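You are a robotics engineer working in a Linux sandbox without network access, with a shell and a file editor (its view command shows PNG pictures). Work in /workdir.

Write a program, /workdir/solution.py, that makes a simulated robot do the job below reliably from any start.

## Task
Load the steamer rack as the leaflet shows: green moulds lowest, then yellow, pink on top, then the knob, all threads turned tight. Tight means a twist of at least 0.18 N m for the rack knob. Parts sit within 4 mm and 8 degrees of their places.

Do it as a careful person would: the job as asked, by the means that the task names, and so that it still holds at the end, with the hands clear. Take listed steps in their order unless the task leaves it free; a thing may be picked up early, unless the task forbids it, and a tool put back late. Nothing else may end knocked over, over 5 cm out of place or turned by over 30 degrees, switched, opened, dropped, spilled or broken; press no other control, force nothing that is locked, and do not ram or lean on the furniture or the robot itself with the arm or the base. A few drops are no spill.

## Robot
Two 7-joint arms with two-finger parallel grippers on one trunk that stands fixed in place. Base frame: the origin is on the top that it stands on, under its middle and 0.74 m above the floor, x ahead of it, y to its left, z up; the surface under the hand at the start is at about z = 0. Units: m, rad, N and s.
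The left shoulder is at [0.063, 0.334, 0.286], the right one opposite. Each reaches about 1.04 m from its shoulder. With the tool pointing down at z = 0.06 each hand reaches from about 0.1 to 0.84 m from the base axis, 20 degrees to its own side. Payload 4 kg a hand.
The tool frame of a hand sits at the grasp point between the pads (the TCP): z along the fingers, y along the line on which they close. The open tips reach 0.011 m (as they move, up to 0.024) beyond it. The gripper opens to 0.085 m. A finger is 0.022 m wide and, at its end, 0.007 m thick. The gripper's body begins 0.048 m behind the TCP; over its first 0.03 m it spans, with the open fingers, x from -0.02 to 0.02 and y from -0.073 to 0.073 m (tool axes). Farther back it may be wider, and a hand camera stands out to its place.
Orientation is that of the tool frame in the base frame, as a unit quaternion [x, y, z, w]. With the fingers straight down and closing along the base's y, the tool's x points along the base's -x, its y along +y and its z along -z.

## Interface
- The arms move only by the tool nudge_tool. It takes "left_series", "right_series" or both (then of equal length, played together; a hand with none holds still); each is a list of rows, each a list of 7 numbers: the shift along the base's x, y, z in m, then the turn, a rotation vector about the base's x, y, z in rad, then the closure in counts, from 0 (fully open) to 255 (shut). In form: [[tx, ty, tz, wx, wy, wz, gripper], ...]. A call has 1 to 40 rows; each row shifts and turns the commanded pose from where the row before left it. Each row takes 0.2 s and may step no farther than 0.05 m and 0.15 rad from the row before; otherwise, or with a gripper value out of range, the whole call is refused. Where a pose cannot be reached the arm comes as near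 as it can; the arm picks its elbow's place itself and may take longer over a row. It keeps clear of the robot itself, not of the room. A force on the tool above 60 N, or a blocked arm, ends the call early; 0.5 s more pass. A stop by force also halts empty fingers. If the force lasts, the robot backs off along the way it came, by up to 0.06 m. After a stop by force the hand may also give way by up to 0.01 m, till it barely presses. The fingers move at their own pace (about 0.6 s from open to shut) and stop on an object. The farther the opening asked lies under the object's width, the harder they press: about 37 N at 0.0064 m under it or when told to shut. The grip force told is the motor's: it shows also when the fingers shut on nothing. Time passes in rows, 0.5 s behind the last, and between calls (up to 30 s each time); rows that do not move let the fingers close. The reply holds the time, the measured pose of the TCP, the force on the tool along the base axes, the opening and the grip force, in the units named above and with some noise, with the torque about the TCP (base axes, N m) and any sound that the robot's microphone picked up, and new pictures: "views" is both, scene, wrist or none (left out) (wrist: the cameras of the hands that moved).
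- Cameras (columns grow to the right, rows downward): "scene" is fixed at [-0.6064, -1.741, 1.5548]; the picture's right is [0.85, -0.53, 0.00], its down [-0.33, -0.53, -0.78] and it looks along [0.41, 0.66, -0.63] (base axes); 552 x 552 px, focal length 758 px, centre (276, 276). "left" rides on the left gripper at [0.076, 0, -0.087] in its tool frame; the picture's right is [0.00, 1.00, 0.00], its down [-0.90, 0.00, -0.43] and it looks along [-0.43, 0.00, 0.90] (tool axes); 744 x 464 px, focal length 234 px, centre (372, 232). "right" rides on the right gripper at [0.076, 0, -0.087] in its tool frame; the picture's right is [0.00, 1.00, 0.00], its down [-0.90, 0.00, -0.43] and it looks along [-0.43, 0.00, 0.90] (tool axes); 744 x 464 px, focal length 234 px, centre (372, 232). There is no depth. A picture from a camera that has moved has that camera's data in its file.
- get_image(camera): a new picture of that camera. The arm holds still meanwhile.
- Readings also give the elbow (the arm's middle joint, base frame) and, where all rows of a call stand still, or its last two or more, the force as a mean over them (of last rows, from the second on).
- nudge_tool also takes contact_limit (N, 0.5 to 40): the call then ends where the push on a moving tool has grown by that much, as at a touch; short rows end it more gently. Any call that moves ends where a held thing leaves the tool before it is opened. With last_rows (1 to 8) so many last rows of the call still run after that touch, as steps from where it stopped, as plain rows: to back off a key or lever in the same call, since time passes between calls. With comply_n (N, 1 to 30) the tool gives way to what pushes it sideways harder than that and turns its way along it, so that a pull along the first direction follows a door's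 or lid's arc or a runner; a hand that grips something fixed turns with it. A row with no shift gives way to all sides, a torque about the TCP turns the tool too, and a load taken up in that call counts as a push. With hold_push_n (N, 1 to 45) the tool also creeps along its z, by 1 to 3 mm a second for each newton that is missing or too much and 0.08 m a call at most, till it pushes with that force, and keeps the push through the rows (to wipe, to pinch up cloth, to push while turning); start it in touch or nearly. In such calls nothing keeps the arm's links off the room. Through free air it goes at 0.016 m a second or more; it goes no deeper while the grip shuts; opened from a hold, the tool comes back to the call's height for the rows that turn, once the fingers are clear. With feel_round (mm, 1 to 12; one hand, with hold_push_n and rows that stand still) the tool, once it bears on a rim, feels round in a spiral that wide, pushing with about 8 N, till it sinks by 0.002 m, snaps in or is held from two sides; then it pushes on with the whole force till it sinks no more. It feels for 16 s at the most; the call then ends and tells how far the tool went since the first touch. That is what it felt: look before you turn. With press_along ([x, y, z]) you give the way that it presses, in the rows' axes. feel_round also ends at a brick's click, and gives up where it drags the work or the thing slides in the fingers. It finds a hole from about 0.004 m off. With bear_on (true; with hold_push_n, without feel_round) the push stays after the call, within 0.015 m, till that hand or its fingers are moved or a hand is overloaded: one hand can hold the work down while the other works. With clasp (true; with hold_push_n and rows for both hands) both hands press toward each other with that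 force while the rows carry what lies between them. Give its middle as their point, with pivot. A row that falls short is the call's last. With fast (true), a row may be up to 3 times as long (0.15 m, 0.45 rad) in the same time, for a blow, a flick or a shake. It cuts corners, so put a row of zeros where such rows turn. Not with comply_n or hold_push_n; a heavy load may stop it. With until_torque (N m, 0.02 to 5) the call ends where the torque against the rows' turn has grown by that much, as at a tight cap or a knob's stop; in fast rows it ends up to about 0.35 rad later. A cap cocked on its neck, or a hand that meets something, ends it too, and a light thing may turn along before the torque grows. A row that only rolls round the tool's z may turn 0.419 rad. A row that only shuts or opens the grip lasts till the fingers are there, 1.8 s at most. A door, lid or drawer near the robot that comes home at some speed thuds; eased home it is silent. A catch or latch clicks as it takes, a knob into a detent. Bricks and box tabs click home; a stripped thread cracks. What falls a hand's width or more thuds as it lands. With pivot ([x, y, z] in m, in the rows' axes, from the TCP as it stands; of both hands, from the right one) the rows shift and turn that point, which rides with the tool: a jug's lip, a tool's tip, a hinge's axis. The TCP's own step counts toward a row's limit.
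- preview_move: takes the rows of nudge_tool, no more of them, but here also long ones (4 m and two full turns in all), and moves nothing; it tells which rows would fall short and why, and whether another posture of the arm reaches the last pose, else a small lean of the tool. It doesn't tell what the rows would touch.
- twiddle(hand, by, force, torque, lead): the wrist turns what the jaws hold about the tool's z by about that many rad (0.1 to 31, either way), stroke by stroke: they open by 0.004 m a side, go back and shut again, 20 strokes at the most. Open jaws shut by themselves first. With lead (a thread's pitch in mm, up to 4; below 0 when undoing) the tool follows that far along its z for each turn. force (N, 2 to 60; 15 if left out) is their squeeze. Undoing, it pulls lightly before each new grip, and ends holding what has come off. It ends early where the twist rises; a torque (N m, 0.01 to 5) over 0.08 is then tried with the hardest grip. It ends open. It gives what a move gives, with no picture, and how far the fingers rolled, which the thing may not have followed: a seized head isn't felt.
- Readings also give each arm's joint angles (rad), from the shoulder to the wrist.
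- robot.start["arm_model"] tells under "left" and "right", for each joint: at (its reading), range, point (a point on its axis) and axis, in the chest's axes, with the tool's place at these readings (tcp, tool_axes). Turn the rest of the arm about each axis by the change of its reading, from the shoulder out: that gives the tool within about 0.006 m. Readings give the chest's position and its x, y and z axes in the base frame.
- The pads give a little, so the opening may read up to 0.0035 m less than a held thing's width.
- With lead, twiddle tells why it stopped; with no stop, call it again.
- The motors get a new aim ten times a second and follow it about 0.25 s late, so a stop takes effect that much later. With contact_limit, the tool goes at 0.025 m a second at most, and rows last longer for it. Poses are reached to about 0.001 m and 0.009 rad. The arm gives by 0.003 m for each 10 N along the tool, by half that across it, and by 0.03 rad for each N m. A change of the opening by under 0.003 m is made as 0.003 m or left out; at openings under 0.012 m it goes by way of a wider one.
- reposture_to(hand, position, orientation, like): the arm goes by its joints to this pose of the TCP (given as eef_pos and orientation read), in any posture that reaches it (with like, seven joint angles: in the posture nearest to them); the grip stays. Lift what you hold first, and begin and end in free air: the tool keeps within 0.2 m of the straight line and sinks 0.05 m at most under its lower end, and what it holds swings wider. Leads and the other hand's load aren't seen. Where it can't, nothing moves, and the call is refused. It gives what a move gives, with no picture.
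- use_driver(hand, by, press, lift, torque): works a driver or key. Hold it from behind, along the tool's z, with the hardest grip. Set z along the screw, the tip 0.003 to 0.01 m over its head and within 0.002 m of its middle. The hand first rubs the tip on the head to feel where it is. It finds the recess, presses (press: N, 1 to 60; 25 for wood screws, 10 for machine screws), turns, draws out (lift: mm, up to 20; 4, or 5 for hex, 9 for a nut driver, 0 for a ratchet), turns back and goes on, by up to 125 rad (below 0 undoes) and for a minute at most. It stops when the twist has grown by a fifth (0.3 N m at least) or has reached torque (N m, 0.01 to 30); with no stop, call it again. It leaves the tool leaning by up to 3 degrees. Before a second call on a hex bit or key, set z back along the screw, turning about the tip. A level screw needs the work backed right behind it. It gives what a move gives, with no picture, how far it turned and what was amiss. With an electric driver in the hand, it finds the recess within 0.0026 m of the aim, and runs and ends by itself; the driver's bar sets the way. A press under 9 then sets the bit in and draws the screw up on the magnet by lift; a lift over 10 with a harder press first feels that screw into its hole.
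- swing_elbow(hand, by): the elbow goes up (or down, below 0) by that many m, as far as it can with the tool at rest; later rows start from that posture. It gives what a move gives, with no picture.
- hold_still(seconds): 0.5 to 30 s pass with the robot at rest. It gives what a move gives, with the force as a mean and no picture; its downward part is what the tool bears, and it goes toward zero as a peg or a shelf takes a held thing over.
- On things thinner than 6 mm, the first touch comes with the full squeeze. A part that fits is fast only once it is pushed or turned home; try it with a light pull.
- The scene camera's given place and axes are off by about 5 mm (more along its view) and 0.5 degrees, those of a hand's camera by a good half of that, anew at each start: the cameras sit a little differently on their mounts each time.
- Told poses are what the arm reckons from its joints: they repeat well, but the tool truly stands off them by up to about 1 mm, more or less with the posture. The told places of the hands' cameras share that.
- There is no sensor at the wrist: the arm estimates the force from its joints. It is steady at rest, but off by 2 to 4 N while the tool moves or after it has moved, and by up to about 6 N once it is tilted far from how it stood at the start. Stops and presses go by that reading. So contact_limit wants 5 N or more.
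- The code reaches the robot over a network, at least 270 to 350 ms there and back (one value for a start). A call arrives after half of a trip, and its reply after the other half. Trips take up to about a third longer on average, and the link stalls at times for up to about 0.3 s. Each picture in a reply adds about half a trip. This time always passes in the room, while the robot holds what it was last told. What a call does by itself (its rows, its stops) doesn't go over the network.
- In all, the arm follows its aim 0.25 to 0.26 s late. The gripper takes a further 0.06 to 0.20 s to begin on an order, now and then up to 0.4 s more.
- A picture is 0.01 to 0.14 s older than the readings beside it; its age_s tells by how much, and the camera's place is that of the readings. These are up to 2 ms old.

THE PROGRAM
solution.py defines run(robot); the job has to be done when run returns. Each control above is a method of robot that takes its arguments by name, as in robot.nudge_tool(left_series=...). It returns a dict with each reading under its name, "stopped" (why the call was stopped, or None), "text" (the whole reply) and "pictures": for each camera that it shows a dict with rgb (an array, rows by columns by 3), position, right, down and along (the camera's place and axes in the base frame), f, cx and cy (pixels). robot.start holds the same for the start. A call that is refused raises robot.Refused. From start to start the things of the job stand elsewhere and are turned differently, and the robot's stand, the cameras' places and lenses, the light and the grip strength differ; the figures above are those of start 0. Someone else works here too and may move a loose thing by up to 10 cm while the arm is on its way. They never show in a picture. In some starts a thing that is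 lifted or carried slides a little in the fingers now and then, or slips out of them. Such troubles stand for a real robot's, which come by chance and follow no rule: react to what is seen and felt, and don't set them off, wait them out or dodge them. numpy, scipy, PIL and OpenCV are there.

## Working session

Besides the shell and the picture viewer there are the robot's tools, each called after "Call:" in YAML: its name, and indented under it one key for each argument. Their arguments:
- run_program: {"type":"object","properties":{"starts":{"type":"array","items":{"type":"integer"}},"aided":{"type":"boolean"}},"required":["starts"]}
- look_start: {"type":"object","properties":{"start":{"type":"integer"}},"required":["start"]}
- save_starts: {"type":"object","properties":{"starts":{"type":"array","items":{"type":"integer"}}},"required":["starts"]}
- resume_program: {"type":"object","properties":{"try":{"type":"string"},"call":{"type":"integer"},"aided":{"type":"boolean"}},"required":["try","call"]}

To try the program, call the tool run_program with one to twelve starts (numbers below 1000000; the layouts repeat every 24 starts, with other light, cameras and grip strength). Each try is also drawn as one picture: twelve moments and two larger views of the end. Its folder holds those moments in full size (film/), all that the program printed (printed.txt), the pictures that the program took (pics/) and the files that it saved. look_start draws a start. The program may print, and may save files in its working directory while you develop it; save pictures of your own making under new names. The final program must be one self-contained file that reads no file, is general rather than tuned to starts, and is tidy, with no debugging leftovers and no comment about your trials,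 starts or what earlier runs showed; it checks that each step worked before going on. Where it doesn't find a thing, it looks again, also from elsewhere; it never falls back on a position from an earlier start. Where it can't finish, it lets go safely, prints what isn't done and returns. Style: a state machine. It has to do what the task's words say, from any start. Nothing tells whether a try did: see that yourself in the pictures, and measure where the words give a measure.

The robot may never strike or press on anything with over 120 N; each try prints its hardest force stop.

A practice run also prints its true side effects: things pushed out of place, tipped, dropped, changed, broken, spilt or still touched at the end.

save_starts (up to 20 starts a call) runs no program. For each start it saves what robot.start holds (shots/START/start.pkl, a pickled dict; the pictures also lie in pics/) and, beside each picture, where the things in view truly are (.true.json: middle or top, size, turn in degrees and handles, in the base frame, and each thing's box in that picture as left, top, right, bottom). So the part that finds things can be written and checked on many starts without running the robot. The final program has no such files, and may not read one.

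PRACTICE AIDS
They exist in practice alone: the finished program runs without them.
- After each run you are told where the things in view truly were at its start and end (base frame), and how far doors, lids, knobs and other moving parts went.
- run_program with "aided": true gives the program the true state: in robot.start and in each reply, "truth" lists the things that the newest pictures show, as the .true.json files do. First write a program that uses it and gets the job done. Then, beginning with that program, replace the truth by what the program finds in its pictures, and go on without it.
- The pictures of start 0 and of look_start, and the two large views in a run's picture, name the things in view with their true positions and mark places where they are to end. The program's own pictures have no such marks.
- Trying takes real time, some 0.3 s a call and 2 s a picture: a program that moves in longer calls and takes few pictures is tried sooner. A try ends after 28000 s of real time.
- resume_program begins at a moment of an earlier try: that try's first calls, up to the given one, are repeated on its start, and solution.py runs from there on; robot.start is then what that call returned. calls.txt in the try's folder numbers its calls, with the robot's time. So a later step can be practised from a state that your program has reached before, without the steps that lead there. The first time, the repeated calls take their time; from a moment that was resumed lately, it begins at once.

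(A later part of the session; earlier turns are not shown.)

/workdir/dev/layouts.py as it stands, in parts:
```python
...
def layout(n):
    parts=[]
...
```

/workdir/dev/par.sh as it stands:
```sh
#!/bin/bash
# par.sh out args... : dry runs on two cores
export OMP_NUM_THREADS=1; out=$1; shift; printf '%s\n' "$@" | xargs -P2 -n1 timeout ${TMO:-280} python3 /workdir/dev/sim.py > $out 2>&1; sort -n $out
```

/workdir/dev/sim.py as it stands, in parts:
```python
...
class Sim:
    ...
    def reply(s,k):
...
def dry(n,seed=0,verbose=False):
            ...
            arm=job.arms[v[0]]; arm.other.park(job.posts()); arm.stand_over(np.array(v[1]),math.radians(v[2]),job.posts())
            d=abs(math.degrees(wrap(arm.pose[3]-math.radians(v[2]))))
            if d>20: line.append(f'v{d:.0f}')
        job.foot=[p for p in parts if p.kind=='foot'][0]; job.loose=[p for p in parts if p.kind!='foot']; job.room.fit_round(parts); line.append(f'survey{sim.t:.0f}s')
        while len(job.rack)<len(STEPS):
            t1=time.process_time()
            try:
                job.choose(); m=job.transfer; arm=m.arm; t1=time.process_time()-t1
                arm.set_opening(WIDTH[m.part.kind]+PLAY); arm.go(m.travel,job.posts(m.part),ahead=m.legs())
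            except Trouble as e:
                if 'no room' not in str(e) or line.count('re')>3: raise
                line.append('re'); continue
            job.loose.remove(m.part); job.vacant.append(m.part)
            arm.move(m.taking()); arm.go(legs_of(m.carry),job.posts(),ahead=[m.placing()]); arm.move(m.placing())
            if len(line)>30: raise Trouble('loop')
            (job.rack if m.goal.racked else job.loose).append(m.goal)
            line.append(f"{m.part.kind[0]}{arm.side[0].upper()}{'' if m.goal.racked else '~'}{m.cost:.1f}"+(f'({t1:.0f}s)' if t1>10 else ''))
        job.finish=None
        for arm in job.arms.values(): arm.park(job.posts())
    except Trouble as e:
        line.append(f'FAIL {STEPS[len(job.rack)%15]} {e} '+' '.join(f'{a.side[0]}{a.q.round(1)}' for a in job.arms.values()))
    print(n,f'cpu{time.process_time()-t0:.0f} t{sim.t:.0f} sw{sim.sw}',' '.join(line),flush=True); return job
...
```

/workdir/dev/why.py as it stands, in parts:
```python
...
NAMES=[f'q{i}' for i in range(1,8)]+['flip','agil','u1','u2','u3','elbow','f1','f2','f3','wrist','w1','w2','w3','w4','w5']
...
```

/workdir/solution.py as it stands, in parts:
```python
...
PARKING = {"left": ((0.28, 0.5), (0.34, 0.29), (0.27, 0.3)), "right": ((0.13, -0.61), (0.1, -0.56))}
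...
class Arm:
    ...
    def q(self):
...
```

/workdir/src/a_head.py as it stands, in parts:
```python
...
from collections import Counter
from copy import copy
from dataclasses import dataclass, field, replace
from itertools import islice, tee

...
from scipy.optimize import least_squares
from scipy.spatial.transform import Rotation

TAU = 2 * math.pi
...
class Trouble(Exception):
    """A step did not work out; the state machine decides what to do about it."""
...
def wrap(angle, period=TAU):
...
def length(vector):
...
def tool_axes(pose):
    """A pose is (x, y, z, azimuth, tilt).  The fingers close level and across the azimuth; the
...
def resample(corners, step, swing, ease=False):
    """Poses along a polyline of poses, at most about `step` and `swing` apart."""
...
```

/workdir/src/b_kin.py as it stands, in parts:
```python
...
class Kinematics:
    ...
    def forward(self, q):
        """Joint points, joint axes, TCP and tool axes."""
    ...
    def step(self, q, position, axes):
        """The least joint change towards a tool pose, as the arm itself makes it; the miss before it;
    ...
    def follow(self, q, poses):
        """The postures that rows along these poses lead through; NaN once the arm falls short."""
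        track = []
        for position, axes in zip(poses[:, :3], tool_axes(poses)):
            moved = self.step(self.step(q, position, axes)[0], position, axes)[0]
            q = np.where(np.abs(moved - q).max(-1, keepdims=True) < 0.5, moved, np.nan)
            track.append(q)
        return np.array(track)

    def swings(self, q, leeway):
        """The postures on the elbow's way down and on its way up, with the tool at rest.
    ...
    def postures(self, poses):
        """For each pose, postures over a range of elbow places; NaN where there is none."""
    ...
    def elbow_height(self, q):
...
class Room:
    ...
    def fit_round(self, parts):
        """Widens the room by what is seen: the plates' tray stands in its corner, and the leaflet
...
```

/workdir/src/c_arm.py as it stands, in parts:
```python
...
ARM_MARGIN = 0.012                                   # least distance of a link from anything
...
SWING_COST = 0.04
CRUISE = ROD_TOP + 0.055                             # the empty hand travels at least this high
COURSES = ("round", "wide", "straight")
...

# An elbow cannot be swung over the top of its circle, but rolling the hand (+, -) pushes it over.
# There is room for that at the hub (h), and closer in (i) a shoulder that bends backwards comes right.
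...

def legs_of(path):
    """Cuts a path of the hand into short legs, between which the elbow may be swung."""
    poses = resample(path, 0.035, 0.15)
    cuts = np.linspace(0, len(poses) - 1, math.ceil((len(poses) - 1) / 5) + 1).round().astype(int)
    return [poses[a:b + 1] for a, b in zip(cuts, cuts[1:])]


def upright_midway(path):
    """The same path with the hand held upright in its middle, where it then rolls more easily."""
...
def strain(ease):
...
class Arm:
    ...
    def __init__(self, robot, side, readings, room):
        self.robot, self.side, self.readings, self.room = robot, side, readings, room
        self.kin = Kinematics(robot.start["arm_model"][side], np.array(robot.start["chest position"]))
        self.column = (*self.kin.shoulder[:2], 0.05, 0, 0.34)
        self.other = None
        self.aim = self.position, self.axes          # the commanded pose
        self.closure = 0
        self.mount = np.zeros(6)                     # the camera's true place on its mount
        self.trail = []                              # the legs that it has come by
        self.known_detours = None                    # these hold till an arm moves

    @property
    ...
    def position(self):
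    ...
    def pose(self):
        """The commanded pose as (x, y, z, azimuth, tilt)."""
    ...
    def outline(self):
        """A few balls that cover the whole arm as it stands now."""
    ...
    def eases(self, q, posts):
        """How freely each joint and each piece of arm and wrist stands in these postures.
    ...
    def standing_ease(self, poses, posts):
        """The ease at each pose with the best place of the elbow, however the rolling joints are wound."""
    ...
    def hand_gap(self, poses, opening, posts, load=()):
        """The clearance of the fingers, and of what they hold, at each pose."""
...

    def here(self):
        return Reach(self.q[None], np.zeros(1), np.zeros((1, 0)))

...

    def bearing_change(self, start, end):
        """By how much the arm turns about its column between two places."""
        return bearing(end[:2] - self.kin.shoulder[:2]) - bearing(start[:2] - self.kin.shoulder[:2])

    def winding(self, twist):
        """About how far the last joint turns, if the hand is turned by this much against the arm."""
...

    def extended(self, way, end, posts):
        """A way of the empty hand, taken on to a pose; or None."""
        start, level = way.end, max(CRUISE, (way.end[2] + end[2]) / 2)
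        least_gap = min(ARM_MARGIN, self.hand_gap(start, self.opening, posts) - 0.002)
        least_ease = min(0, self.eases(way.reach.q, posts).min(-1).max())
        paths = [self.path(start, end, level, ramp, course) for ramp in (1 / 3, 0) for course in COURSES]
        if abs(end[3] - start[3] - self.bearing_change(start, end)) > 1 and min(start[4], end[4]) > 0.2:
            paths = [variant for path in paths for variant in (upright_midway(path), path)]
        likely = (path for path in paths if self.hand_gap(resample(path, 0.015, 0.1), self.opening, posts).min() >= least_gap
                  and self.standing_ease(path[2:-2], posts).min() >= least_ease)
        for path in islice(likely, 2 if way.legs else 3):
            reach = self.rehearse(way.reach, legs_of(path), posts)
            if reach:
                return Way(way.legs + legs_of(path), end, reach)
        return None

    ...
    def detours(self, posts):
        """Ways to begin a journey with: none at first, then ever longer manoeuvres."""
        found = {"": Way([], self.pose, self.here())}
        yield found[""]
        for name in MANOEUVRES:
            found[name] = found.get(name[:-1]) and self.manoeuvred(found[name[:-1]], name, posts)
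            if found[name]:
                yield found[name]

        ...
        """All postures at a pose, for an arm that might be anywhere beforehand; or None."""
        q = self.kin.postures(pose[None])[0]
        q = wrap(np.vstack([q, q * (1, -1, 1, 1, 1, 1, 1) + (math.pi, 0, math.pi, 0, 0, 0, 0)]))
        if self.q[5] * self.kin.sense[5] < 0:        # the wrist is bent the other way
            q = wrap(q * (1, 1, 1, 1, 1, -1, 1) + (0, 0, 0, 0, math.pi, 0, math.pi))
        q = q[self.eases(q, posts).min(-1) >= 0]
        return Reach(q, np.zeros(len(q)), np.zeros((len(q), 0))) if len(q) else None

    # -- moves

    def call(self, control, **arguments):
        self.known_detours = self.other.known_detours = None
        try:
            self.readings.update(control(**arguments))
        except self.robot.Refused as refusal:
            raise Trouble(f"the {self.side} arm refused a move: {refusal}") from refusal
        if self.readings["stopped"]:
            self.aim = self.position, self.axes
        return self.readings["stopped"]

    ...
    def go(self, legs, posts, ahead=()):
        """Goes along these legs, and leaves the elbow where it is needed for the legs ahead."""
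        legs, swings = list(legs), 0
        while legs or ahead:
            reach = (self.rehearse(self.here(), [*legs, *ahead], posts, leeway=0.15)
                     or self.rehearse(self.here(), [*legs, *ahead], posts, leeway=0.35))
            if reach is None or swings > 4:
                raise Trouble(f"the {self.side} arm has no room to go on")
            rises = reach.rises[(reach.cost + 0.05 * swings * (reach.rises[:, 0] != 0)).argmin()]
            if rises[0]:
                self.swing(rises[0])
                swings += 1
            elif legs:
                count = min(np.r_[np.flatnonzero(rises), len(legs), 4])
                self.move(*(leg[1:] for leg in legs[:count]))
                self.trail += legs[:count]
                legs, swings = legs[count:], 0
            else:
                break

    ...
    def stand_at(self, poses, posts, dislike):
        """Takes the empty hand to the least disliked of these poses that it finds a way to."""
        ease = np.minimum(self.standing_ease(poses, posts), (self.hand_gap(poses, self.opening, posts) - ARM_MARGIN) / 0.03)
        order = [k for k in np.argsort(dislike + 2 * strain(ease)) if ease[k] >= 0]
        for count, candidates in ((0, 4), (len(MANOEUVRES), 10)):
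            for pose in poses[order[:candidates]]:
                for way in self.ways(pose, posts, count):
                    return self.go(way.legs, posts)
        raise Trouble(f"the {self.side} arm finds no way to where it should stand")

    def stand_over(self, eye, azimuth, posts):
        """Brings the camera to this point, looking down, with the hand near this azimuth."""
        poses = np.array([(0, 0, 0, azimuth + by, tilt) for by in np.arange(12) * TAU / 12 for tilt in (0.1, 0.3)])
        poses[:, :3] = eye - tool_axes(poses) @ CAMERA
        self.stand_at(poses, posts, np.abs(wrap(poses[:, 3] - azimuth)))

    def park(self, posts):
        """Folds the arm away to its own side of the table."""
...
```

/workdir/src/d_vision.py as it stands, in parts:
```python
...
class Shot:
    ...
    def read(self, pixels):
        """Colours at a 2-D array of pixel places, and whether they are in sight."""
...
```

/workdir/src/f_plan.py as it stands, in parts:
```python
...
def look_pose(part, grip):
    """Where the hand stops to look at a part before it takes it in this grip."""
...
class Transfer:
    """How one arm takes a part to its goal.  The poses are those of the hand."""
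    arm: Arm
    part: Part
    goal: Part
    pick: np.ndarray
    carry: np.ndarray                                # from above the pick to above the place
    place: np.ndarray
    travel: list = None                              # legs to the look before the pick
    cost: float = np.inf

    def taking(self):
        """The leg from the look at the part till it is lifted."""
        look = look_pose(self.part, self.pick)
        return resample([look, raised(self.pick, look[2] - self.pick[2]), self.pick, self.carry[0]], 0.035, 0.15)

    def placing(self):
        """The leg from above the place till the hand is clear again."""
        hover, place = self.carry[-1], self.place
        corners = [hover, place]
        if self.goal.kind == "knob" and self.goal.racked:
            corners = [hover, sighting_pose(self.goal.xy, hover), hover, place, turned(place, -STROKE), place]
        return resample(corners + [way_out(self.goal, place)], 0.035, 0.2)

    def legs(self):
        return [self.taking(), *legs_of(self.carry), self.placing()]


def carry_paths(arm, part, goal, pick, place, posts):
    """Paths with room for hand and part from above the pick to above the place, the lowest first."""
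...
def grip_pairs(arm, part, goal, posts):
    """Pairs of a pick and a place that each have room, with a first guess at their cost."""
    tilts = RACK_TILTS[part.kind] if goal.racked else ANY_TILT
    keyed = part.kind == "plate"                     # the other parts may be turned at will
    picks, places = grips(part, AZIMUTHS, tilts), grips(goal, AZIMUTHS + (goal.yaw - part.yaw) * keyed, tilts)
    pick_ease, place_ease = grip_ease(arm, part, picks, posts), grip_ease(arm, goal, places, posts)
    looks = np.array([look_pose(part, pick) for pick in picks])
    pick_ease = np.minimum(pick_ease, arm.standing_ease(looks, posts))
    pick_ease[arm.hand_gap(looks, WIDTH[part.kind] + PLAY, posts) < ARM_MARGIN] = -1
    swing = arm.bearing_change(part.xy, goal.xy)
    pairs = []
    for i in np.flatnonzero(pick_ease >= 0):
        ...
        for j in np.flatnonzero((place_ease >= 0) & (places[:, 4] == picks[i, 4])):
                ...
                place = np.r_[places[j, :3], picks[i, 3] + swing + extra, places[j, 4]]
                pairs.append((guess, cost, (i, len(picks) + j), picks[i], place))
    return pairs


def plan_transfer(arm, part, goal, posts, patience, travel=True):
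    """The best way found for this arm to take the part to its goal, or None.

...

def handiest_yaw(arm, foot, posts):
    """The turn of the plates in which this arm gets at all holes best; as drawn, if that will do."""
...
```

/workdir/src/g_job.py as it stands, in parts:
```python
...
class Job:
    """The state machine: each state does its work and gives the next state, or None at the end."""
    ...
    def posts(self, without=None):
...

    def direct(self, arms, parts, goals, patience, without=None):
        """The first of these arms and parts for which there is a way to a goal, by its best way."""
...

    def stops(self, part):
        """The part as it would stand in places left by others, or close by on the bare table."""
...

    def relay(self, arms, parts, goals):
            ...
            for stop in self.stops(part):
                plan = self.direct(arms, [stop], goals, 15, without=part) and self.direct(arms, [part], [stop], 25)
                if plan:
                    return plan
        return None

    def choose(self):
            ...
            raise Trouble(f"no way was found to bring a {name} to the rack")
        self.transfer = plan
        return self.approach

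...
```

```bash
cd /workdir; export OMP_NUM_THREADS=1; cat > /tmp/d5.py <<'E'
exec(open('/workdir/dev/why.py').read())
for n in map(int,sys.argv[1:]):
    sim=Sim(n); job=Job(sim); parts=layout(n); job.room.fit_round(parts); s=f'{n} {job.room.shelf_front:.2f} {job.room.side_wall:.2f}'
    for a in job.arms.values():
        s+=f' | {a.position.round(2)} {a.q.round(1)} e{a.eases(a.q,job.posts()).min():.1f}'
    a=job.arms['left']
    try: a.park(job.posts()); s+=f' -> {a.q.round(1)} t{sim.t:.0f}'
    except Trouble as e: s+=' FAIL'
    print(s,flush=True)
E
python3 /tmp/d5.py $(seq 0 11) > /tmp/o2.txt & python3 /tmp/d5.py $(seq 12 23) > /tmp/o3.txt; wait; cat /tmp/o2.txt /tmp/o3.txt
```

```text
0 0.30 0.44 | [ 0.54 -0.06  0.32] [ 0.7  0.8  0.1  0.5 -0.1  1.8  2.5] e-0.3 | [ 0.16 -0.66  0.33] [-1.5  0.1 -0.3  1.7  0.   1.4 -1.9] e0.8 -> [ 1.2  1.   2.1  2.1 -0.8  1.6 -1.9] t19
1 0.26 0.41 | [ 0.54 -0.06  0.31] [ 0.7  0.8  0.1  0.6 -0.   1.7  2.5] e0.1 | [ 0.21 -0.31  0.35] [ 1.2 -0.6  0.5  2.   0.2  1.6  2.4] e-0.3 -> [ 1.2  1.   2.1  2.1 -0.8  1.7 -1.8] t19
2 0.26 0.59 | [0.52 0.16 0.25] [ 0.9  0.6  0.9  1.4  2.7 -1.3  0. ] e-0.4 | [ 0.44 -0.32  0.28] [-0.9  0.7 -1.6  1.7  0.7  1.5  2.3] e0.4 -> [ 0.5  0.8  2.   2.2  2.4 -1.4  0.7] t8
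3 0.35 0.41 | [ 0.54 -0.01  0.29] [ 0.5  0.7 -0.3  0.9  0.2  1.6  2.4] e0.8 | [ 0.41 -0.63  0.31] [-0.6  0.4  0.2  1.4 -0.1  1.4 -2.4] e-0.2 -> [ 0.1  0.1 -0.   2.1  0.   1.   1.8] t5
4 0.30 0.45 | [ 0.38 -0.01  0.25] [ 0.8  0.4 -0.1  1.5  0.   1.2  2.3] e0.5 | [ 0.4  -0.61  0.25] [-0.5  0.4  0.3  1.6 -0.1  1.2 -2.4] e0.2 -> [ 0.3  0.1  0.2  2.1 -0.   1.   2.3] t4
5 0.35 0.59 | [0.45 0.11 0.25] [ 0.1  0.4 -0.6  1.6  0.2  1.2  2.4] e0.5 | [ 0.46 -0.29  0.33] [-2.2 -0.8 -1.3  1.5 -0.8  1.8 -2.3] e-0.5 -> [-0.7  0.  -0.1  2.1  0.   1.   2.6] t6
6 0.26 0.59 | [0.44 0.13 0.28] [-1.9 -0.9 -1.3  1.5 -0.9  1.8 -2.7] e0.2 | [ 0.44 -0.32  0.27] [-0.9  0.7 -1.6  1.7  0.7  1.5  2.3] e0.5 -> [-2.7 -0.8 -1.2  2.1 -0.8  1.4 -2.5] t6
7 0.35 0.59 | [0.43 0.15 0.28] [-0.   0.3 -0.7  1.6  0.2  1.3  2.5] e0.1 | [ 0.46 -0.28  0.3 ] [-0.7  0.6 -1.5  1.6  0.6  1.5  2.4] e0.3 -> [-0.9  0.1 -0.2  2.1  0.   1.   2.7] t5
8 0.35 0.59 | [0.45 0.09 0.3 ] [-0.1  0.6 -1.1  1.4  0.5  1.5  2.1] e-0.0 | [ 0.47 -0.27  0.29] [-0.7  0.7 -1.4  1.6  0.6  1.5  2.4] e0.5 -> [-1.8  0.3 -1.4  2.1  0.4  1.   2.2] t11
9 0.35 0.41 | [ 0.38 -0.    0.27] [ 0.8  0.4 -0.1  1.5  0.   1.3  2.3] e0.9 | [ 0.46 -0.5   0.28] [ 0.1  0.4  0.8  1.6 -0.3  1.3 -2.5] e-0.1 -> [ 0.3  0.1  0.2  2.1 -0.   1.   2.4] t4
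10 0.35 0.41 | [ 0.54 -0.01  0.31] [ 0.5  0.7 -0.3  0.8  0.2  1.6  2.4] e-0.1 | [ 0.43 -0.48  0.32] [ 1.8 -0.8  1.4  1.6  0.8  1.7  2.7] e-0.3 -> [ 1.3  0.9  2.   2.1 -0.8  1.5 -1.9] t19
11 0.30 0.44 | [ 0.54 -0.07  0.33] [ 0.7  0.9 -0.1  0.5  0.1  1.8  2.4] e-0.6 | [ 0.34 -0.5   0.32] [-0.3  0.   0.3  1.8 -0.   1.3 -2.6] e-0.3 FAIL
12 0.37 0.59 | [0.53 0.12 0.3 ] [-0.1  0.7 -1.1  1.2  0.6  1.6  2.3] e0.3 | [ 0.42 -0.18  0.29] [-0.2  0.3 -0.8  1.6  0.2  1.3  2.5] e0.2 -> [-1.7  0.1 -1.1  2.1  0.2  1.   2.5] t6
13 0.35 0.59 | [0.44 0.14 0.29] [-0.1  0.4 -0.8  1.5  0.3  1.3  2.4] e-0.1 | [ 0.53 -0.28  0.22] [-0.5  0.7 -1.1  1.5  0.6  1.3  2.5] e0.8 -> [-1.6  0.1 -1.1  2.1  0.2  1.   2.5] t10
14 0.35 0.59 | [0.53 0.12 0.31] [-0.1  0.7 -1.1  1.2  0.6  1.6  2.3] e0.2 | [ 0.49 -0.24  0.29] [-0.5  0.6 -1.2  1.5  0.5  1.4  2.4] e0.2 -> [-1.8  0.2 -1.3  2.1  0.3  1.   2.4] t11
15 0.32 0.44 | [ 0.38 -0.03  0.27] [ 0.8  0.4 -0.1  1.4  0.1  1.3  2.3] e0.4 | [ 0.41 -0.63  0.25] [-0.6  0.4  0.2  1.5 -0.1  1.2 -2.4] e0.5 -> [ 0.3  0.1  0.2  2.1 -0.   1.   2.3] t4
16 0.36 0.41 | [ 0.54 -0.07  0.3 ] [ 0.6  0.9 -0.3  0.6  0.2  1.7  2.4] e0.5 | [ 0.47 -0.58  0.28] [-0.2  0.5  0.5  1.4 -0.2  1.4 -2.4] e0.1 -> [ 0.1  0.1 -0.   2.1  0.   1.   1.7] t5
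17 0.26 0.59 | [0.45 0.1  0.22] [ 0.7  0.4  0.3  1.6 -0.1  1.1  2.7] e-0.4 | [ 0.46 -0.28  0.29] [ 2.3 -0.7  1.5  1.6  0.7  1.6  2.3] e0.2 -> [ 1.2  1.   2.1  2.1 -0.8  1.6 -2.4] t22
18 0.36 0.58 | [0.52 0.17 0.25] [-0.1  0.6 -0.7  1.4  0.4  1.3  2.5] e0.2 | [ 0.46 -0.29  0.28] [-0.8  0.7 -1.5  1.6  0.7  1.5  2.3] e0.9 -> [-1.5  0.1 -0.9  2.1  0.1  1.   2.7] t7
19 0.35 0.59 | [0.53 0.13 0.22] [ 0.   0.6 -0.7  1.4  0.4  1.2  2.4] e0.1 | [ 0.48 -0.25  0.28] [-0.5  0.5 -1.   1.5  0.4  1.3  2.6] e0.1 -> [-1.4  0.1 -0.8  2.1  0.1  1.   2.7] t11
20 0.30 0.59 | [0.52 0.14 0.22] [-0.2  0.7 -1.   1.4  0.6  1.3  2.3] e0.2 | [ 0.48 -0.33  0.24] [-0.7  0.5 -1.   1.7  0.5  1.2  2.7] e0.0 -> [-1.6  0.1 -1.1  2.1  0.2  1.   2.6] t11
21 0.30 0.44 | [ 0.54 -0.01  0.32] [ 0.6  0.7 -0.1  0.8  0.1  1.6  2.5] e-0.1 | [ 0.29 -0.46  0.33] [-0.9 -0.1 -0.4  1.9 -0.   1.4 -2.6] e-0.5 FAIL
22 0.35 0.60 | [0.52 0.16 0.22] [-0.   0.6 -0.6  1.5  0.3  1.2  2.5] e0.3 | [ 0.32 -0.2   0.34] [ 0.6 -0.1  0.1  1.8  0.   1.4  2.7] e-0.5 -> [-1.6  0.1 -1.1  2.1  0.1  1.   2.6] t10
23 0.35 0.59 | [0.53 0.1  0.22] [ 0.2  0.6 -0.5  1.3  0.3  1.3  2.5] e0.1 | [ 0.45 -0.31  0.34] [-0.8  0.9 -1.9  1.5  0.9  1.8  2.2] e-0.9 -> [-1.6  0.1 -1.   2.1  0.1  1.   2.5] t11
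```

```bash
cd /workdir; export OMP_NUM_THREADS=1; mkdir -p dev/src_v2 && cp src/*.py dev/src_v2/; python3 - <<'E'
s=open('src/c_arm.py').read()
i=s.index('# An elbow cannot be swung'); j=s.index('def legs_of(')
s=s[:i]+'''STRIDE = np.array([0.14, 0.14, 0.06, 0.75, 0.3])     # the longest leg of a detour
DETOUR_BOUNDS = (-0.1, -0.7, CRUISE, -np.inf, -0.3), (0.52, 0.55, 0.36, np.inf, 1.0)
DETOUR_LEGS = 16


@dataclass
class Reach:
    """Postures that the arm can be in at the end of some legs.  Each has what it costs to get
    there, the number of the posture that it set out from, and the elbow's rise before each leg."""
    q: np.ndarray
    cost: np.ndarray
    origin: np.ndarray
    rises: np.ndarray

    @classmethod
    def of(cls, q, cost=0.0):
        q = np.atleast_2d(q)
        return cls(q, np.zeros(len(q)) + cost, np.arange(len(q)), np.zeros((len(q), 0)))

    def take(self, which):
        return Reach(self.q[which], self.cost[which], self.origin[which], self.rises[which])

    def thinned(self):
        """Without the postures that are close to a cheaper one."""
        kept, left = [], np.argsort(self.cost)
        while len(left):
            kept.append(left[0])
            left = left[length(self.q[left] - self.q[left[0]]) > 0.14]
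        return self.take(kept)


@dataclass
class Aim:
    """A pose for the empty hand, the legs that are to follow, and the postures there that allow them."""
    pose: np.ndarray
    onward: list
    postures: np.ndarray
    cost: float
    purpose: object = None


@dataclass
class Way:
    aim: Aim
    legs: list
    cost: float


def most_novel(postures, known, count):
    """The numbers of those postures that lie farthest from the known ones and from each other."""
    apart, chosen = cdist(postures, known).min(1), []
    while len(chosen) < min(count, len(postures)):
        chosen.append(apart.argmax())
        apart = np.minimum(apart, length(postures - postures[chosen[-1]]))
    return chosen


'''+s[j:]
s=s.replace('''        self.trail = []                              # the legs that it has come by
''','')
i=s.index('    def here(self)'); j=s.index('    def bearing_change(')
s=s[:i]+'''    def aim_at(self, pose, onward, cost, posts, purpose=None):
        """The aim, if any posture at this pose lets the arm go on along the legs."""
        q = self.kin.postures(pose[None])[0]
        q = np.vstack([q, q * (1, -1, 1, 1, 1, 1, 1) + (math.pi, 0, math.pi, 0, 0, 0, 0)])
        if self.q[5] * self.kin.sense[5] < 0:        # the wrist is bent the other way
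            q = np.vstack([q, q * (1, 1, 1, 1, 1, -1, 1) + (0, 0, 0, 0, math.pi, 0, math.pi)])
        q = wrap(q[self.eases(wrap(q), posts).min(-1) >= 0])
        end = len(q) and self.rehearse(Reach.of(q), onward, posts)
        return Aim(pose, onward, q[np.unique(end.origin)], cost, purpose) if end else None

    def outset(self, reach, posts):
        """The least eases for the first legs: what stands too tight may stay so, but get no worse."""
        return np.minimum(self.eases(reach.q, posts).max(0) - 0.05, 0)

    def swung(self, reach, posts, least, leeway):
        """These postures, and all that a swing of the elbow leads to."""
        q = self.kin.swings(reach.q, leeway)[1:]
        eases, rises = self.eases(q, posts), self.kin.elbow_height(q) - self.kin.elbow_height(reach.q)
        costs = SWING_COST + 0.1 * np.abs(rises) + 0.2 * np.maximum.accumulate(strain(eases.min(-1)))
        worth = np.logical_and.accumulate((eases >= least).all(-1)) & (np.abs(rises) > 0.012)
        before, none = reach.take(np.r_[np.arange(len(reach.q)), np.nonzero(worth)[2]]), 0 * reach.cost
        return Reach(np.vstack([reach.q, q[worth]]), before.cost + np.r_[none, costs[worth]], before.origin,
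                     np.column_stack([before.rises, np.r_[none, rises[worth]]]))

    def followed(self, reach, leg, posts, least):
        """Where a leg takes these postures, and which of them have room all along it."""
        track = self.kin.follow(reach.q, leg)
        eases = self.eases(track, posts)
        return (replace(reach, q=track[-1], cost=reach.cost + 0.005 * len(leg) + strain(eases.min(-1)).mean(0)),
                (eases >= least).all((0, 2)))

    def rehearse(self, reach, legs, posts, leeway=0.0):
        """Plays legs through on the model, with every swing before each; None if there is no way."""
        outset = self.outset(reach, posts)
        for count, leg in enumerate(legs):
            least = np.minimum(outset * (count < 2), -leeway)
            reach, free = self.followed(self.swung(reach, posts, least, leeway).thinned(), leg, posts, least)
            if not free.any():
                return None
            reach = reach.take(free)
        return reach

'''+s[j:]
i=s.index('    def extended('); j=s.index('    # -- moves')
s=s[:i]+'''    def passes(self, paths, posts):
        """Whether the empty hand has room along these paths, given by their poses along the first axis."""
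        least = min(ARM_MARGIN, self.hand_gap(self.pose, self.opening, posts) - 0.002)
        return self.hand_gap(paths, self.opening, posts).min(0) >= least

    def plain_paths(self, start, end, posts, least_ease):
        """Those of the usual paths between two poses that seem to have room for the empty hand."""
        for ramp in (1 / 3, 0):
            for course in COURSES:
                path = self.path(start, end, max(CRUISE, (start[2] + end[2]) / 2), ramp, course)
                rolling = abs(end[3] - start[3] - self.bearing_change(start, end)) > 1 and min(start[4], end[4]) > 0.2
                for path in (upright_midway(path), path) if rolling else (path,):
                    if self.passes(resample(path, 0.015, 0.1), posts) and self.standing_ease(path[2:-2], posts).min() >= least_ease:
                        yield path

    def completed(self, route, reach, aim, posts):
        """The way along a route and from its end plainly on to an aim, either way round for the wrist."""
        start, detour = route[-1], [resample(ends, 0.035, 0.15) for ends in zip(route, route[1:])]
        unturned = start[3] + self.bearing_change(start, aim.pose)
        rolls = {by: abs(reach.q[0, 6] + self.winding(by)) for by in wrap(aim.pose[3] - unturned) + TAU * np.arange(-1, 2)}
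        for by in sorted((by for by in rolls if rolls[by] < 3.8), key=rolls.get):
            end = np.r_[aim.pose[:3], unturned + by, aim.pose[4]]
            for path in islice(self.plain_paths(start, end, posts, self.outset(reach, posts).min()), 1 if detour else 3):
                there = self.rehearse(reach, legs_of(path), posts)
                done = there and self.rehearse(there, aim.onward, posts)
                if done:
                    return Way(aim, detour + legs_of(path), aim.cost + done.cost.min())
                if there:
                    break
        return None

    def detours(self, posts):
        """Routes of the empty hand in all directions, a leg longer each time, and the postures at their ends.

        They unwind a joint, or bring the elbow over the top of its circle, which no swing does."""
        draw, routes, reach, known = np.random.default_rng(0), self.pose[None, None], Reach.of(self.q), self.q[None]
        outset = self.outset(reach, posts)
        for count in range(DETOUR_LEGS):
            least = outset if count < 2 else 0.1
            reach = self.swung(Reach.of(reach.q, reach.cost), posts, least, 0)
            reach = reach.take(draw.integers(len(reach.q), size=800))
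            starts = routes[reach.origin, -1]
            ends = np.clip(starts + STRIDE * draw.uniform(-1, 1, starts.shape), *DETOUR_BOUNDS)
            reach, free = self.followed(reach, np.linspace(starts, ends, 6), posts, least)
            kept = np.flatnonzero(free)[most_novel(reach.q[free], known, 150)]
            kept = kept[self.passes(np.linspace(starts[kept], ends[kept], 12), posts)]
            if len(kept) == 0:
                return
            reach = reach.take(kept)
            routes, known = np.concatenate([routes[reach.origin], ends[kept, None]], 1), np.vstack([known, reach.q])
            yield routes, reach

    def way_to(self, aims, posts):
        """The cheapest way found to one of these aims, which come the likeliest first; or None."""
        tried, ways = [], []
        for aim in aims:
            tried.append(aim)
            ways += filter(None, [self.completed(self.pose[None], Reach.of(self.q), aim, posts)])
            if ways and min(way.cost for way in ways) < aim.cost + 0.8 + 0.3 * len(tried):
                break
        if tried and not ways:
            self.known_detours = self.known_detours or tee(self.detours(posts), 1)[0]
            for routes, reach in copy(self.known_detours):
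                apart = np.array([cdist(reach.q, aim.postures).min(1) for aim in tried])
                guess = apart + 0.3 * reach.cost + [[aim.cost] for aim in tried]
                for k, i in zip(*np.unravel_index(np.argsort(guess, None)[:4], guess.shape)):
                    if apart[k, i] < 2:
                        ways += filter(None, [self.completed(routes[i], reach.take([i]), tried[k], posts)])
                if ways:
                    break
        return min(ways, key=lambda way: way.cost, default=None)

'''+s[j:]
s=s.replace('self.here()','Reach.of(self.q)').replace('''                self.trail += legs[:count]
''','')
i=s.index('        for count, candidates in ((0, 4)'); j=s.index('    def stand_over(')
s=s[:i]+'''        way = self.way_to(filter(None, (self.aim_at(poses[k], [], dislike[k], posts) for k in order[:6])), posts)
        if way is None:
            raise Trouble(f"the {self.side} arm finds no way to where it should stand")
        self.go(way.legs, posts)

'''+s[j:]
open('src/c_arm.py','w').write(s)

s=open('src/b_kin.py').read()
s=s.replace('zip(poses[:, :3], tool_axes(poses))','zip(poses[..., :3], tool_axes(poses))')
open('src/b_kin.py','w').write(s)
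s=open('src/a_head.py').read()
s=s.replace('from scipy.spatial.transform','from scipy.spatial.distance import cdist\nfrom scipy.spatial.transform')
open('src/a_head.py','w').write(s)

s=open('src/f_plan.py').read()
i=s.index('def plan_transfer('); j=s.index('def handiest_yaw(')
s=s[:i]+'''def transfer_aims(arm, part, goals, posts, patience):
    """Aims from which this arm can take the part to one of the goals, the likeliest first.

    Grips that have been tried become less likely; `patience` is the number of tries."""
    pairs, tried = [pair for goal in goals for pair in grip_pairs(arm, part, goal, posts)], Counter()
    for _ in range(min(patience, len(pairs))):
        index = min(range(len(pairs)), key=lambda k: pairs[k][0] + 0.06 * sum(tried[end] for end in pairs[k][2]))
        _, cost, ends, goal, pick, place = pairs.pop(index)
        tried.update(ends)
        for carry in islice(carry_paths(arm, part, goal, pick, place, posts), 2):
            transfer = Transfer(arm, part, goal, pick, carry, place)
            aim = arm.aim_at(look_pose(part, pick), transfer.legs(), cost, posts, transfer)
            if aim:
                yield aim
                break


'''+s[j:]
s=s.replace('pairs.append((guess, cost, (i, len(picks) + j), picks[i], place))','pairs.append((guess, cost, (i, (goal, j)), goal, picks[i], place))')
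s=s.replace('''    travel: list = None                              # legs to the look before the pick
    cost: float = np.inf
''','')
open('src/f_plan.py','w').write(s)

s=open('src/g_job.py').read()
i=s.index('    def direct('); j=s.index('    def stops(')
s=s[:i]+'''    def direct(self, arms, parts, goals, patience):
        """A way to a transfer to one of the goals, for the first of these arms and parts that has one."""
        ways = (arm.way_to(islice(transfer_aims(arm, part, goals, self.posts(part), patience), 8), self.posts())
                for arm in arms for part in parts)
        return next(filter(None, ways), None)

'''+s[j:]
s=s.replace('''                plan = self.direct(arms, [stop], goals, 15, without=part) and self.direct(arms, [part], [stop], 25)
                if plan:
                    return plan
''','''                onward = (aim for arm in arms for aim in transfer_aims(arm, stop, goals, self.posts(part), 15))
                way = any(onward) and self.direct(arms, [part], [stop], 25)
                if way:
                    return way
''')
s=s.replace('''        self.transfer = plan
''','''        self.way, self.transfer = plan, plan.aim.purpose
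''')
open('src/g_job.py','w').write(s)
s=open('dev/sim.py').read()
s=s.replace('arm.go(m.travel,','arm.go(job.way.legs,').replace('{m.cost:.1f}','{job.way.cost:.1f}')
open('dev/sim.py','w').write(s)
E
time python3 /tmp/d5.py 11 21 0 17; TMO=450 dev/par.sh /tmp/a.txt 1 7
```

```text
11 0.30 0.44 | [ 0.54 -0.07  0.33] [ 0.7  0.9 -0.1  0.5  0.1  1.8  2.4] e-0.6 | [ 0.34 -0.5   0.32] [-0.3  0.   0.3  1.8 -0.   1.3 -2.6] e-0.3 -> [ 0.3  0.1  0.1  2.1 -0.   1.   2.5] t7
21 0.30 0.44 | [ 0.54 -0.01  0.32] [ 0.6  0.7 -0.1  0.8  0.1  1.6  2.5] e-0.1 | [ 0.29 -0.46  0.33] [-0.9 -0.1 -0.4  1.9 -0.   1.4 -2.6] e-0.5 -> [ 0.2  0.1  0.1  2.1 -0.   1.   2.5] t9
0 0.30 0.44 | [ 0.54 -0.06  0.32] [ 0.7  0.8  0.1  0.5 -0.1  1.8  2.5] e-0.3 | [ 0.16 -0.66  0.33] [-1.5  0.1 -0.3  1.7  0.   1.4 -1.9] e0.8 -> [ 1.2  1.   2.1  2.1 -0.8  1.6 -1.9] t19
17 0.26 0.59 | [0.45 0.1  0.22] [ 0.7  0.4  0.3  1.6 -0.1  1.1  2.7] e-0.4 | [ 0.46 -0.28  0.29] [ 2.3 -0.7  1.5  1.6  0.7  1.6  2.3] e0.2 -> [ 1.2  1.   2.1  2.1 -0.8  1.6 -2.4] t22
1 cpu8 t26 sw2 survey0s pL0.8 FAIL green mould the left arm finds no way to where it should stand l[ 0.8  0.9 -0.5  1.  -0.3  1.5  2. ] r[ 0.5 -0.4  1.6  2.1  0.4  1.   2.5]
7 cpu14 t386 sw16 survey0s pL0.6 mR0.8 mR0.6 mR0.4 sL1.2 pL0.7 mR0.6 mR0.4 mR0.3 sL1.0 pL1.1 mR0.4 mR0.3 mR0.4 kL0.7
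real	0m5.296s
user	0m5.010s
sys	0m0.244s
```

```bash
cd /workdir; export OMP_NUM_THREADS=1; cat > /tmp/d6.py <<'E'
exec(open('/workdir/dev/why.py').read())
job=dry(int(sys.argv[1])); arm=job.arms[sys.argv[2]]; posts=job.posts()
e=arm.eases(arm.q,posts); print(arm.pose,{NAMES[i]:round(e[i],2) for i in np.argsort(e)[:5]}, arm.kin.forward(arm.q)[0][[3,5]])
t=time.process_time()
for routes,reach in arm.detours(posts): print(len(routes),routes[:,-1].min(0).round(2),routes[:,-1].max(0).round(2),reach.q.min(0).round(1),reach.q.max(0).round(1),f'{time.process_time()-t:.0f}')
for p in PARKING[arm.side]: 
    poses=np.array([(*p,CRUISE,a,0) for a in range(6)]); print(p,arm.standing_ease(poses,posts),arm.hand_gap(poses,arm.opening,posts))
E
python3 /tmp/d6.py 1 left
```

```text
1 cpu10 t26 sw2 survey0s pL0.8 FAIL green mould the left arm finds no way to where it should stand l[ 0.8  0.9 -0.5  1.  -0.3  1.5  2. ] r[ 0.5 -0.4  1.6  2.1  0.4  1.   2.5]
[ 0.201 -0.211  0.213  0.087  0.663] {'u1': np.float64(1.15), 'q6': np.float64(1.28), 'agil': np.float64(1.32), 'f2': np.float64(1.6), 'u3': np.float64(1.6)} [[ 0.292  0.091  0.543]
 [ 0.39  -0.195  0.457]]
132 [ 0.06 -0.35  0.22 -0.66  0.37] [ 0.34 -0.07  0.27  0.84  0.96] [ 0.   0.7 -2.   0.4 -0.6  0.5  0.1] [ 1.1  1.6 -0.2  2.1  1.2  1.8  2.2] 0
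118 [-0.06 -0.46  0.22 -0.88  0.08] [0.46 0.03 0.32 1.58 1.  ] [ 0.   0.7 -2.6  0.4 -0.8 -0.4 -1. ] [ 1.1  1.9 -0.2  2.2  2.   1.8  2.3] 0
122 [-0.1  -0.55  0.22 -1.31 -0.12] [0.52 0.14 0.36 2.29 1.  ] [ 0.1  0.6 -2.6  0.5 -1.5 -1.1 -1.9] [ 1.2  1.9 -0.4  2.4  2.3  1.8  2.7] 1
128 [-0.1  -0.53  0.22 -0.8  -0.16] [0.52 0.04 0.35 2.61 1.  ] [ 0.1  0.7 -2.7  0.4 -1.8 -1.8 -1.5] [ 1.3  1.9 -0.3  2.3  2.4  1.8  2.7] 1
126 [-0.1  -0.58  0.22 -0.55 -0.29] [0.52 0.04 0.36 3.26 1.  ] [ 0.1  0.5 -2.8  0.4 -2.  -1.8 -2. ] [ 1.3  1.8 -0.2  2.3  2.7  1.8  2.7] 1
125 [-0.1  -0.56  0.22 -0.68 -0.3 ] [0.52 0.11 0.36 3.83 1.  ] [ 0.   0.6 -2.6  0.5 -2.1 -1.8 -2.2] [1.3 1.7 0.  2.4 2.6 1.8 2.8] 1
127 [-0.1  -0.56  0.22 -0.7  -0.3 ] [0.52 0.02 0.36 4.46 1.  ] [ 0.   0.7 -2.7  0.5 -2.4 -1.8 -2.5] [1.3 1.9 0.2 2.2 2.8 1.8 2.8] 1
131 [-0.1  -0.55  0.22 -0.91 -0.3 ] [0.52 0.06 0.36 4.26 1.  ] [ 0.   0.7 -2.8  0.4 -2.3 -1.8 -2.6] [ 1.3  1.9 -0.3  2.2  2.6  1.8  2.8] 2
134 [-0.1  -0.51  0.22 -1.33 -0.3 ] [0.52 0.01 0.36 3.94 1.  ] [ 0.   0.7 -2.7  0.4 -2.7 -1.7 -2.4] [ 1.3  1.7 -0.2  2.3  2.5  1.8  2.8] 2
121 [-0.1  -0.54  0.22 -1.35 -0.3 ] [0.52 0.05 0.36 4.39 1.  ] [ 0.   0.5 -2.7  0.5 -2.7 -1.8 -2.5] [ 1.2  1.9 -0.2  2.3  2.6  1.8  2.8] 2
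120 [-0.1  -0.53  0.22 -0.94 -0.3 ] [0.52 0.07 0.36 4.04 1.  ] [ 0.   0.7 -2.5  0.5 -2.5 -1.8 -2.4] [1.3 1.8 0.2 2.1 2.8 1.8 2.8] 2
126 [-0.04 -0.54  0.22 -0.79 -0.3 ] [0.52 0.03 0.36 4.58 1.  ] [ 0.   0.7 -2.6  0.4 -2.7 -1.8 -2.8] [ 1.3  1.8 -0.2  2.2  2.4  1.8  2.8] 2
118 [-0.05 -0.51  0.22 -1.2  -0.3 ] [0.52 0.04 0.36 4.26 1.  ] [ 0.   0.6 -2.4  0.4 -2.7 -1.8 -2.7] [1.3 1.7 0.1 2.4 2.8 1.8 2.8] 3
128 [-0.1  -0.58  0.22 -0.91 -0.3 ] [0.52 0.08 0.36 4.64 1.  ] [ 0.   0.6 -2.6  0.5 -2.8 -1.8 -2.7] [ 1.3  1.8 -0.2  2.3  2.7  1.8  2.8] 3
126 [-0.1  -0.53  0.22 -1.32 -0.3 ] [0.52 0.05 0.36 4.94 1.  ] [ 0.   0.6 -2.6  0.4 -2.7 -1.8 -2.7] [ 1.2  1.9 -0.3  2.3  2.7  1.7  2.8] 3
131 [-0.1  -0.57  0.22 -1.74 -0.3 ] [0.52 0.01 0.36 5.24 1.  ] [ 0.   0.6 -2.7  0.4 -2.7 -1.8 -2.6] [ 1.3  1.8 -0.4  2.2  2.6  1.8  2.8] 3
(0.28, 0.5) [-5.235 -5.236 -5.236 -5.235 -6.163 -6.225] [-0.162 -0.148 -0.15  -0.162 -0.17  -0.186]
(0.34, 0.29) [1.048 1.047 1.047 1.047 0.83  0.77 ] [0.048 0.06  0.06  0.048 0.04  0.024]
(0.27, 0.3) [0.492 0.492 0.492 0.492 0.492 0.438] [0.038 0.052 0.05  0.038 0.03  0.014]
```

```bash
cd /workdir; export OMP_NUM_THREADS=1; python3 - <<'E'
s=open('src/c_arm.py').read()
i=s.index('def most_novel('); j=s.index('def legs_of(')
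s=s[:i]+'''def apart(postures, others):
    """How far each posture is from the nearest of the others; the joints that carry the arm count most."""
    weights = (1.5, 2, 1, 2.5, 0.4, 0.6, 0.5)
    return cdist(postures * weights, others * weights).min(1)


def most_promising(postures, known, wanted, count):
    """The numbers of postures that are unlike the known ones and each other, and near the wanted ones."""
    novelty, nearness, chosen = apart(postures, known), 1 / (1 + apart(postures, wanted)), []
    while len(chosen) < min(count, len(postures)):
        chosen.append((novelty * nearness).argmax())
        novelty = np.minimum(novelty, apart(postures, postures[chosen[-1:]]))
    return chosen


'''+s[j:]
s=s.replace('def detours(self, posts):','def detours(self, wanted, posts):')
s=s.replace('most_novel(reach.q[free], known, 150)','most_promising(reach.q[free], known, wanted, 150)')
i=s.index('            self.known_detours = self.known_detours or'); j=s.index('                if ways:\n                    break\n        return min')
s=s[:i]+'''            for routes, reach in self.detours(np.vstack([aim.postures for aim in tried]), posts):
                gaps = np.array([apart(reach.q, aim.postures) for aim in tried])
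                guess = gaps + 0.3 * reach.cost + [[aim.cost] for aim in tried]
                for k, i in zip(*np.unravel_index(np.argsort(guess, None)[:4], guess.shape)):
                    if gaps[k, i] < 2:
                        ways += filter(None, [self.completed(routes[i], reach.take([i]), tried[k], posts)])
'''+s[j:]
s=s.replace('''        self.known_detours = None                    # these hold till an arm moves
''','').replace('''        self.known_detours = self.other.known_detours = None
''','').replace('DETOUR_LEGS = 16','DETOUR_LEGS = 24')
open('src/c_arm.py','w').write(s)
s=open('src/a_head.py').read()
s=s.replace('from copy import copy\n','').replace('import islice, tee','import islice')
open('src/a_head.py','w').write(s)
E
TMO=450 dev/par.sh /tmp/a.txt 1 2 6 17
```

```text
1 cpu11 t26 sw2 survey0s pL0.8 FAIL green mould the left arm finds no way to where it should stand l[ 0.8  0.9 -0.5  1.  -0.3  1.5  2. ] r[ 0.5 -0.4  1.6  2.1  0.4  1.   2.5]
2 cpu99 t425 sw37 survey0s pL1.8 mR0.4 mR0.8 mR0.7 sL3.8 pL1.9 mR0.9 mR0.5 mR0.3 sL3.7 pL2.8 mR0.5 mR0.3 mL~3.7(55s) FAIL pink mould the left arm finds no way to where it should stand l[ 0.7  1.  -0.6  1.2  0.   1.3  2. ] r[-2.4  0.8 -1.8  2.1  0.8  1.4  0.4]
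6 cpu156 t543 sw33 survey0s pR0.8(35s) mR0.5 mR0.8 mR1.0 sL~2.2 sR1.0(17s) pR1.7(26s) mR0.2 mR0.3 mL~5.9(20s) mR0.3 sL4.8 pR1.2(15s) mR0.6 mR0.4 mR0.3 kL3.8
17 cpu103 t521 sw44 survey0s pL3.2(13s) mR6.6 mR1.3 mR0.8 sL1.5(22s) pR1.0(20s) mR0.5 mR0.4 mR0.4 sR2.0 pR1.7(13s) mR1.0 mR0.4 mR0.8 kL0.7
```

```bash
cd /workdir; export OMP_NUM_THREADS=1; cat > /tmp/d7.py <<'E'
exec(open('/workdir/dev/why.py').read())
job=dry(int(sys.argv[1])); side=sys.argv[2]; arm=job.arms[side]; posts=job.posts()
tr=[q for k,q in job.robot.trace if k==side][-int(sys.argv[3])::4]
for q in tr:
    j,_,tcp,_=arm.kin.forward(q); e=arm.eases(q,posts); print(q.round(1),'tcp',tcp.round(2),'elb',j[3].round(2),'wr',j[5].round(2),NAMES[e.argmin()],e.min().round(2))
print(arm.other.outline().round(2)[[3,7,9]])
E
python3 /tmp/d7.py 1 left 90
```

```text
1 cpu14 t26 sw2 survey0s pL0.8 FAIL green mould the left arm finds no way to where it should stand l[ 0.8  0.9 -0.5  1.  -0.3  1.5  2. ] r[ 0.5 -0.4  1.6  2.1  0.4  1.   2.5]
[ 0.7  0.8  0.1  0.6 -0.   1.7  2.5] tcp [ 0.54 -0.06  0.31] elb [0.3  0.14 0.57] wr [ 0.54 -0.06  0.62] wrist 0.05
[ 0.7  0.9  0.   0.6 -0.1  1.7  2.5] tcp [ 0.53 -0.08  0.29] elb [0.31 0.12 0.56] wr [ 0.54 -0.08  0.6 ] q6 0.35
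[ 0.8  1.   0.   0.6 -0.1  1.7  2.4] tcp [ 0.48 -0.12  0.23] elb [0.31 0.1  0.53] wr [ 0.54 -0.12  0.53] q6 0.34
[ 0.8  0.9 -0.1  0.8 -0.2  1.7  2.4] tcp [ 0.38 -0.12  0.22] elb [0.29 0.1  0.55] wr [ 0.49 -0.14  0.5 ] q6 0.4
[ 0.8  0.8 -0.1  1.2 -0.2  1.5  2.5] tcp [ 0.29 -0.08  0.17] elb [0.28 0.12 0.58] wr [ 0.44 -0.11  0.44] u1 1.1
[ 0.8  0.8 -0.2  1.5 -0.3  1.3  2.6] tcp [ 0.23 -0.03  0.11] elb [0.28 0.12 0.58] wr [ 0.4  -0.07  0.37] q7 0.91
[ 0.8  0.8 -0.2  1.6 -0.3  1.2  2.7] tcp [ 0.2  -0.    0.09] elb [0.29 0.12 0.57] wr [ 0.39 -0.05  0.33] q7 0.7
[ 0.6  0.9 -0.5  1.6 -0.   1.1  2.5] tcp [ 0.2  -0.    0.05] elb [0.35 0.15 0.53] wr [ 0.39 -0.05  0.29] u1 1.17
[ 0.6  0.9 -0.5  1.6 -0.1  1.2  2.4] tcp [ 0.2 -0.   0.1] elb [0.33 0.17 0.57] wr [ 0.39 -0.05  0.35] u1 1.11
[ 0.6  0.8 -0.5  1.5 -0.1  1.4  2.3] tcp [ 0.21 -0.05  0.16] elb [0.31 0.16 0.58] wr [ 0.4  -0.08  0.41] elbow 1.03
[ 0.7  0.8 -0.5  1.2 -0.2  1.5  2.1] tcp [ 0.21 -0.13  0.22] elb [0.3  0.13 0.57] wr [ 0.4  -0.14  0.46] u1 1.1
[ 0.8  0.9 -0.5  1.  -0.3  1.5  2. ] tcp [ 0.2  -0.21  0.22] elb [0.29 0.09 0.55] wr [ 0.39 -0.19  0.46] u1 1.14
[ 0.8  0.9 -0.5  1.  -0.3  1.4  2. ] tcp [ 0.2  -0.21  0.19] elb [0.3  0.09 0.53] wr [ 0.39 -0.19  0.43] u1 1.17
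[ 0.8  1.1 -0.4  1.1 -0.2  1.3  2.1] tcp [ 0.2  -0.21  0.08] elb [0.32 0.07 0.49] wr [ 0.39 -0.19  0.33] u1 1.31
[ 0.8  1.  -0.5  1.1 -0.3  1.4  2. ] tcp [ 0.2  -0.21  0.18] elb [0.3  0.09 0.53] wr [ 0.39 -0.19  0.42] u1 1.18
[[-0.06 -0.41  0.68  0.06]
 [ 0.13 -0.61  0.53  0.06]
 [ 0.13 -0.61  0.42  0.05]]
```

```bash
cd /workdir; export OMP_NUM_THREADS=1; cat > /tmp/d8.py <<'E'
exec(open('/workdir/dev/why.py').read())
def state(n,ql,qr):
    sim=Sim(n); job=Job(sim); parts=layout(n); job.room.fit_round(parts); job.foot=[p for p in parts if p.kind=='foot'][0]; job.loose=[p for p in parts if p.kind!='foot']
    for k,q in(('left',ql),('right',qr)):
        a=job.arms[k]; q=np.array(q); _,_,p,R=a.kin.forward(q); a.aim=p,R; pose=a.pose; R=tool_axes(pose)
        for _ in range(5): q=a.kin.step(q,p,R)[0]
        sim.q[k]=q; sim.aim[k]=a.aim=p,R; sim.op[k]=.05; a.readings.update(sim.reply(k))
    return job
J=[state(1,[.8,.9,-.5,1.,-.3,1.5,2.],[.5,-.4,1.6,2.1,.4,1.,2.5]),state(2,[.7,1.,-.6,1.2,0,1.3,2.],[-2.4,.8,-1.8,2.1,.8,1.4,.4])]
_rng=np.random.default_rng
def trial(tag):
    out=[]
    for job in J:
        a=job.arms['left']; got=[]; a.go=lambda legs,posts: got.append(len(legs))
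        for seed in range(4):
            np.random.default_rng=lambda s,seed=seed:_rng(seed); t=time.process_time()
            try: a.park(job.posts()); out.append(f'{got[-1]}({time.process_time()-t:.0f})')
            except Trouble: out.append(f'-({time.process_time()-t:.0f})')
    print(tag,' '.join(out),flush=True)
src=open('/workdir/src/c_arm.py').read()
import re
def variant(tag,*subs):
    s=src
    for a,b in subs:
        assert a in s,a; s=s.replace(a,b)
    exec(s,globals())
    for job in J:
        for a in job.arms.values(): a.__class__=Arm
    trial(tag)
W='(1.5, 2, 1, 2.5, 0.4, 0.6, 0.5)'
V={'a':[('base',),('w',(W,'(1.5,4,.7,2.5,.2,.3,.2)')),('sq',('novelty * nearness','novelty * nearness**3'))],
   'b':[('wsq',(W,'(1.5,4,.7,2.5,.2,.3,.2)'),('novelty * nearness','novelty * nearness**3')),('many',('size=800','size=2400')),('l0',('else 0.1','else 0.0'))]}
for v in V[sys.argv[1]]: variant(*v)
E
python3 /tmp/d8.py a & python3 /tmp/d8.py b; wait
```

```text
wsq 12(4) 9(3) -(10) 10(3) -(12) -(11) -(12) 27(10)
base -(12) -(10) -(9) -(9) -(12) -(11) -(12) -(11)
w 12(3) 25(7) -(6) 22(5) -(10) 18(6) -(10) -(10)
many -(16) 7(3) 6(2) -(14) -(16) -(19) -(18) -(17)
sq 16(6) 19(9) -(11) -(11) -(12) -(10) -(8) -(9)
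l0 27(10) -(8) 13(4) -(8) -(9) -(9) -(8) -(8)
```

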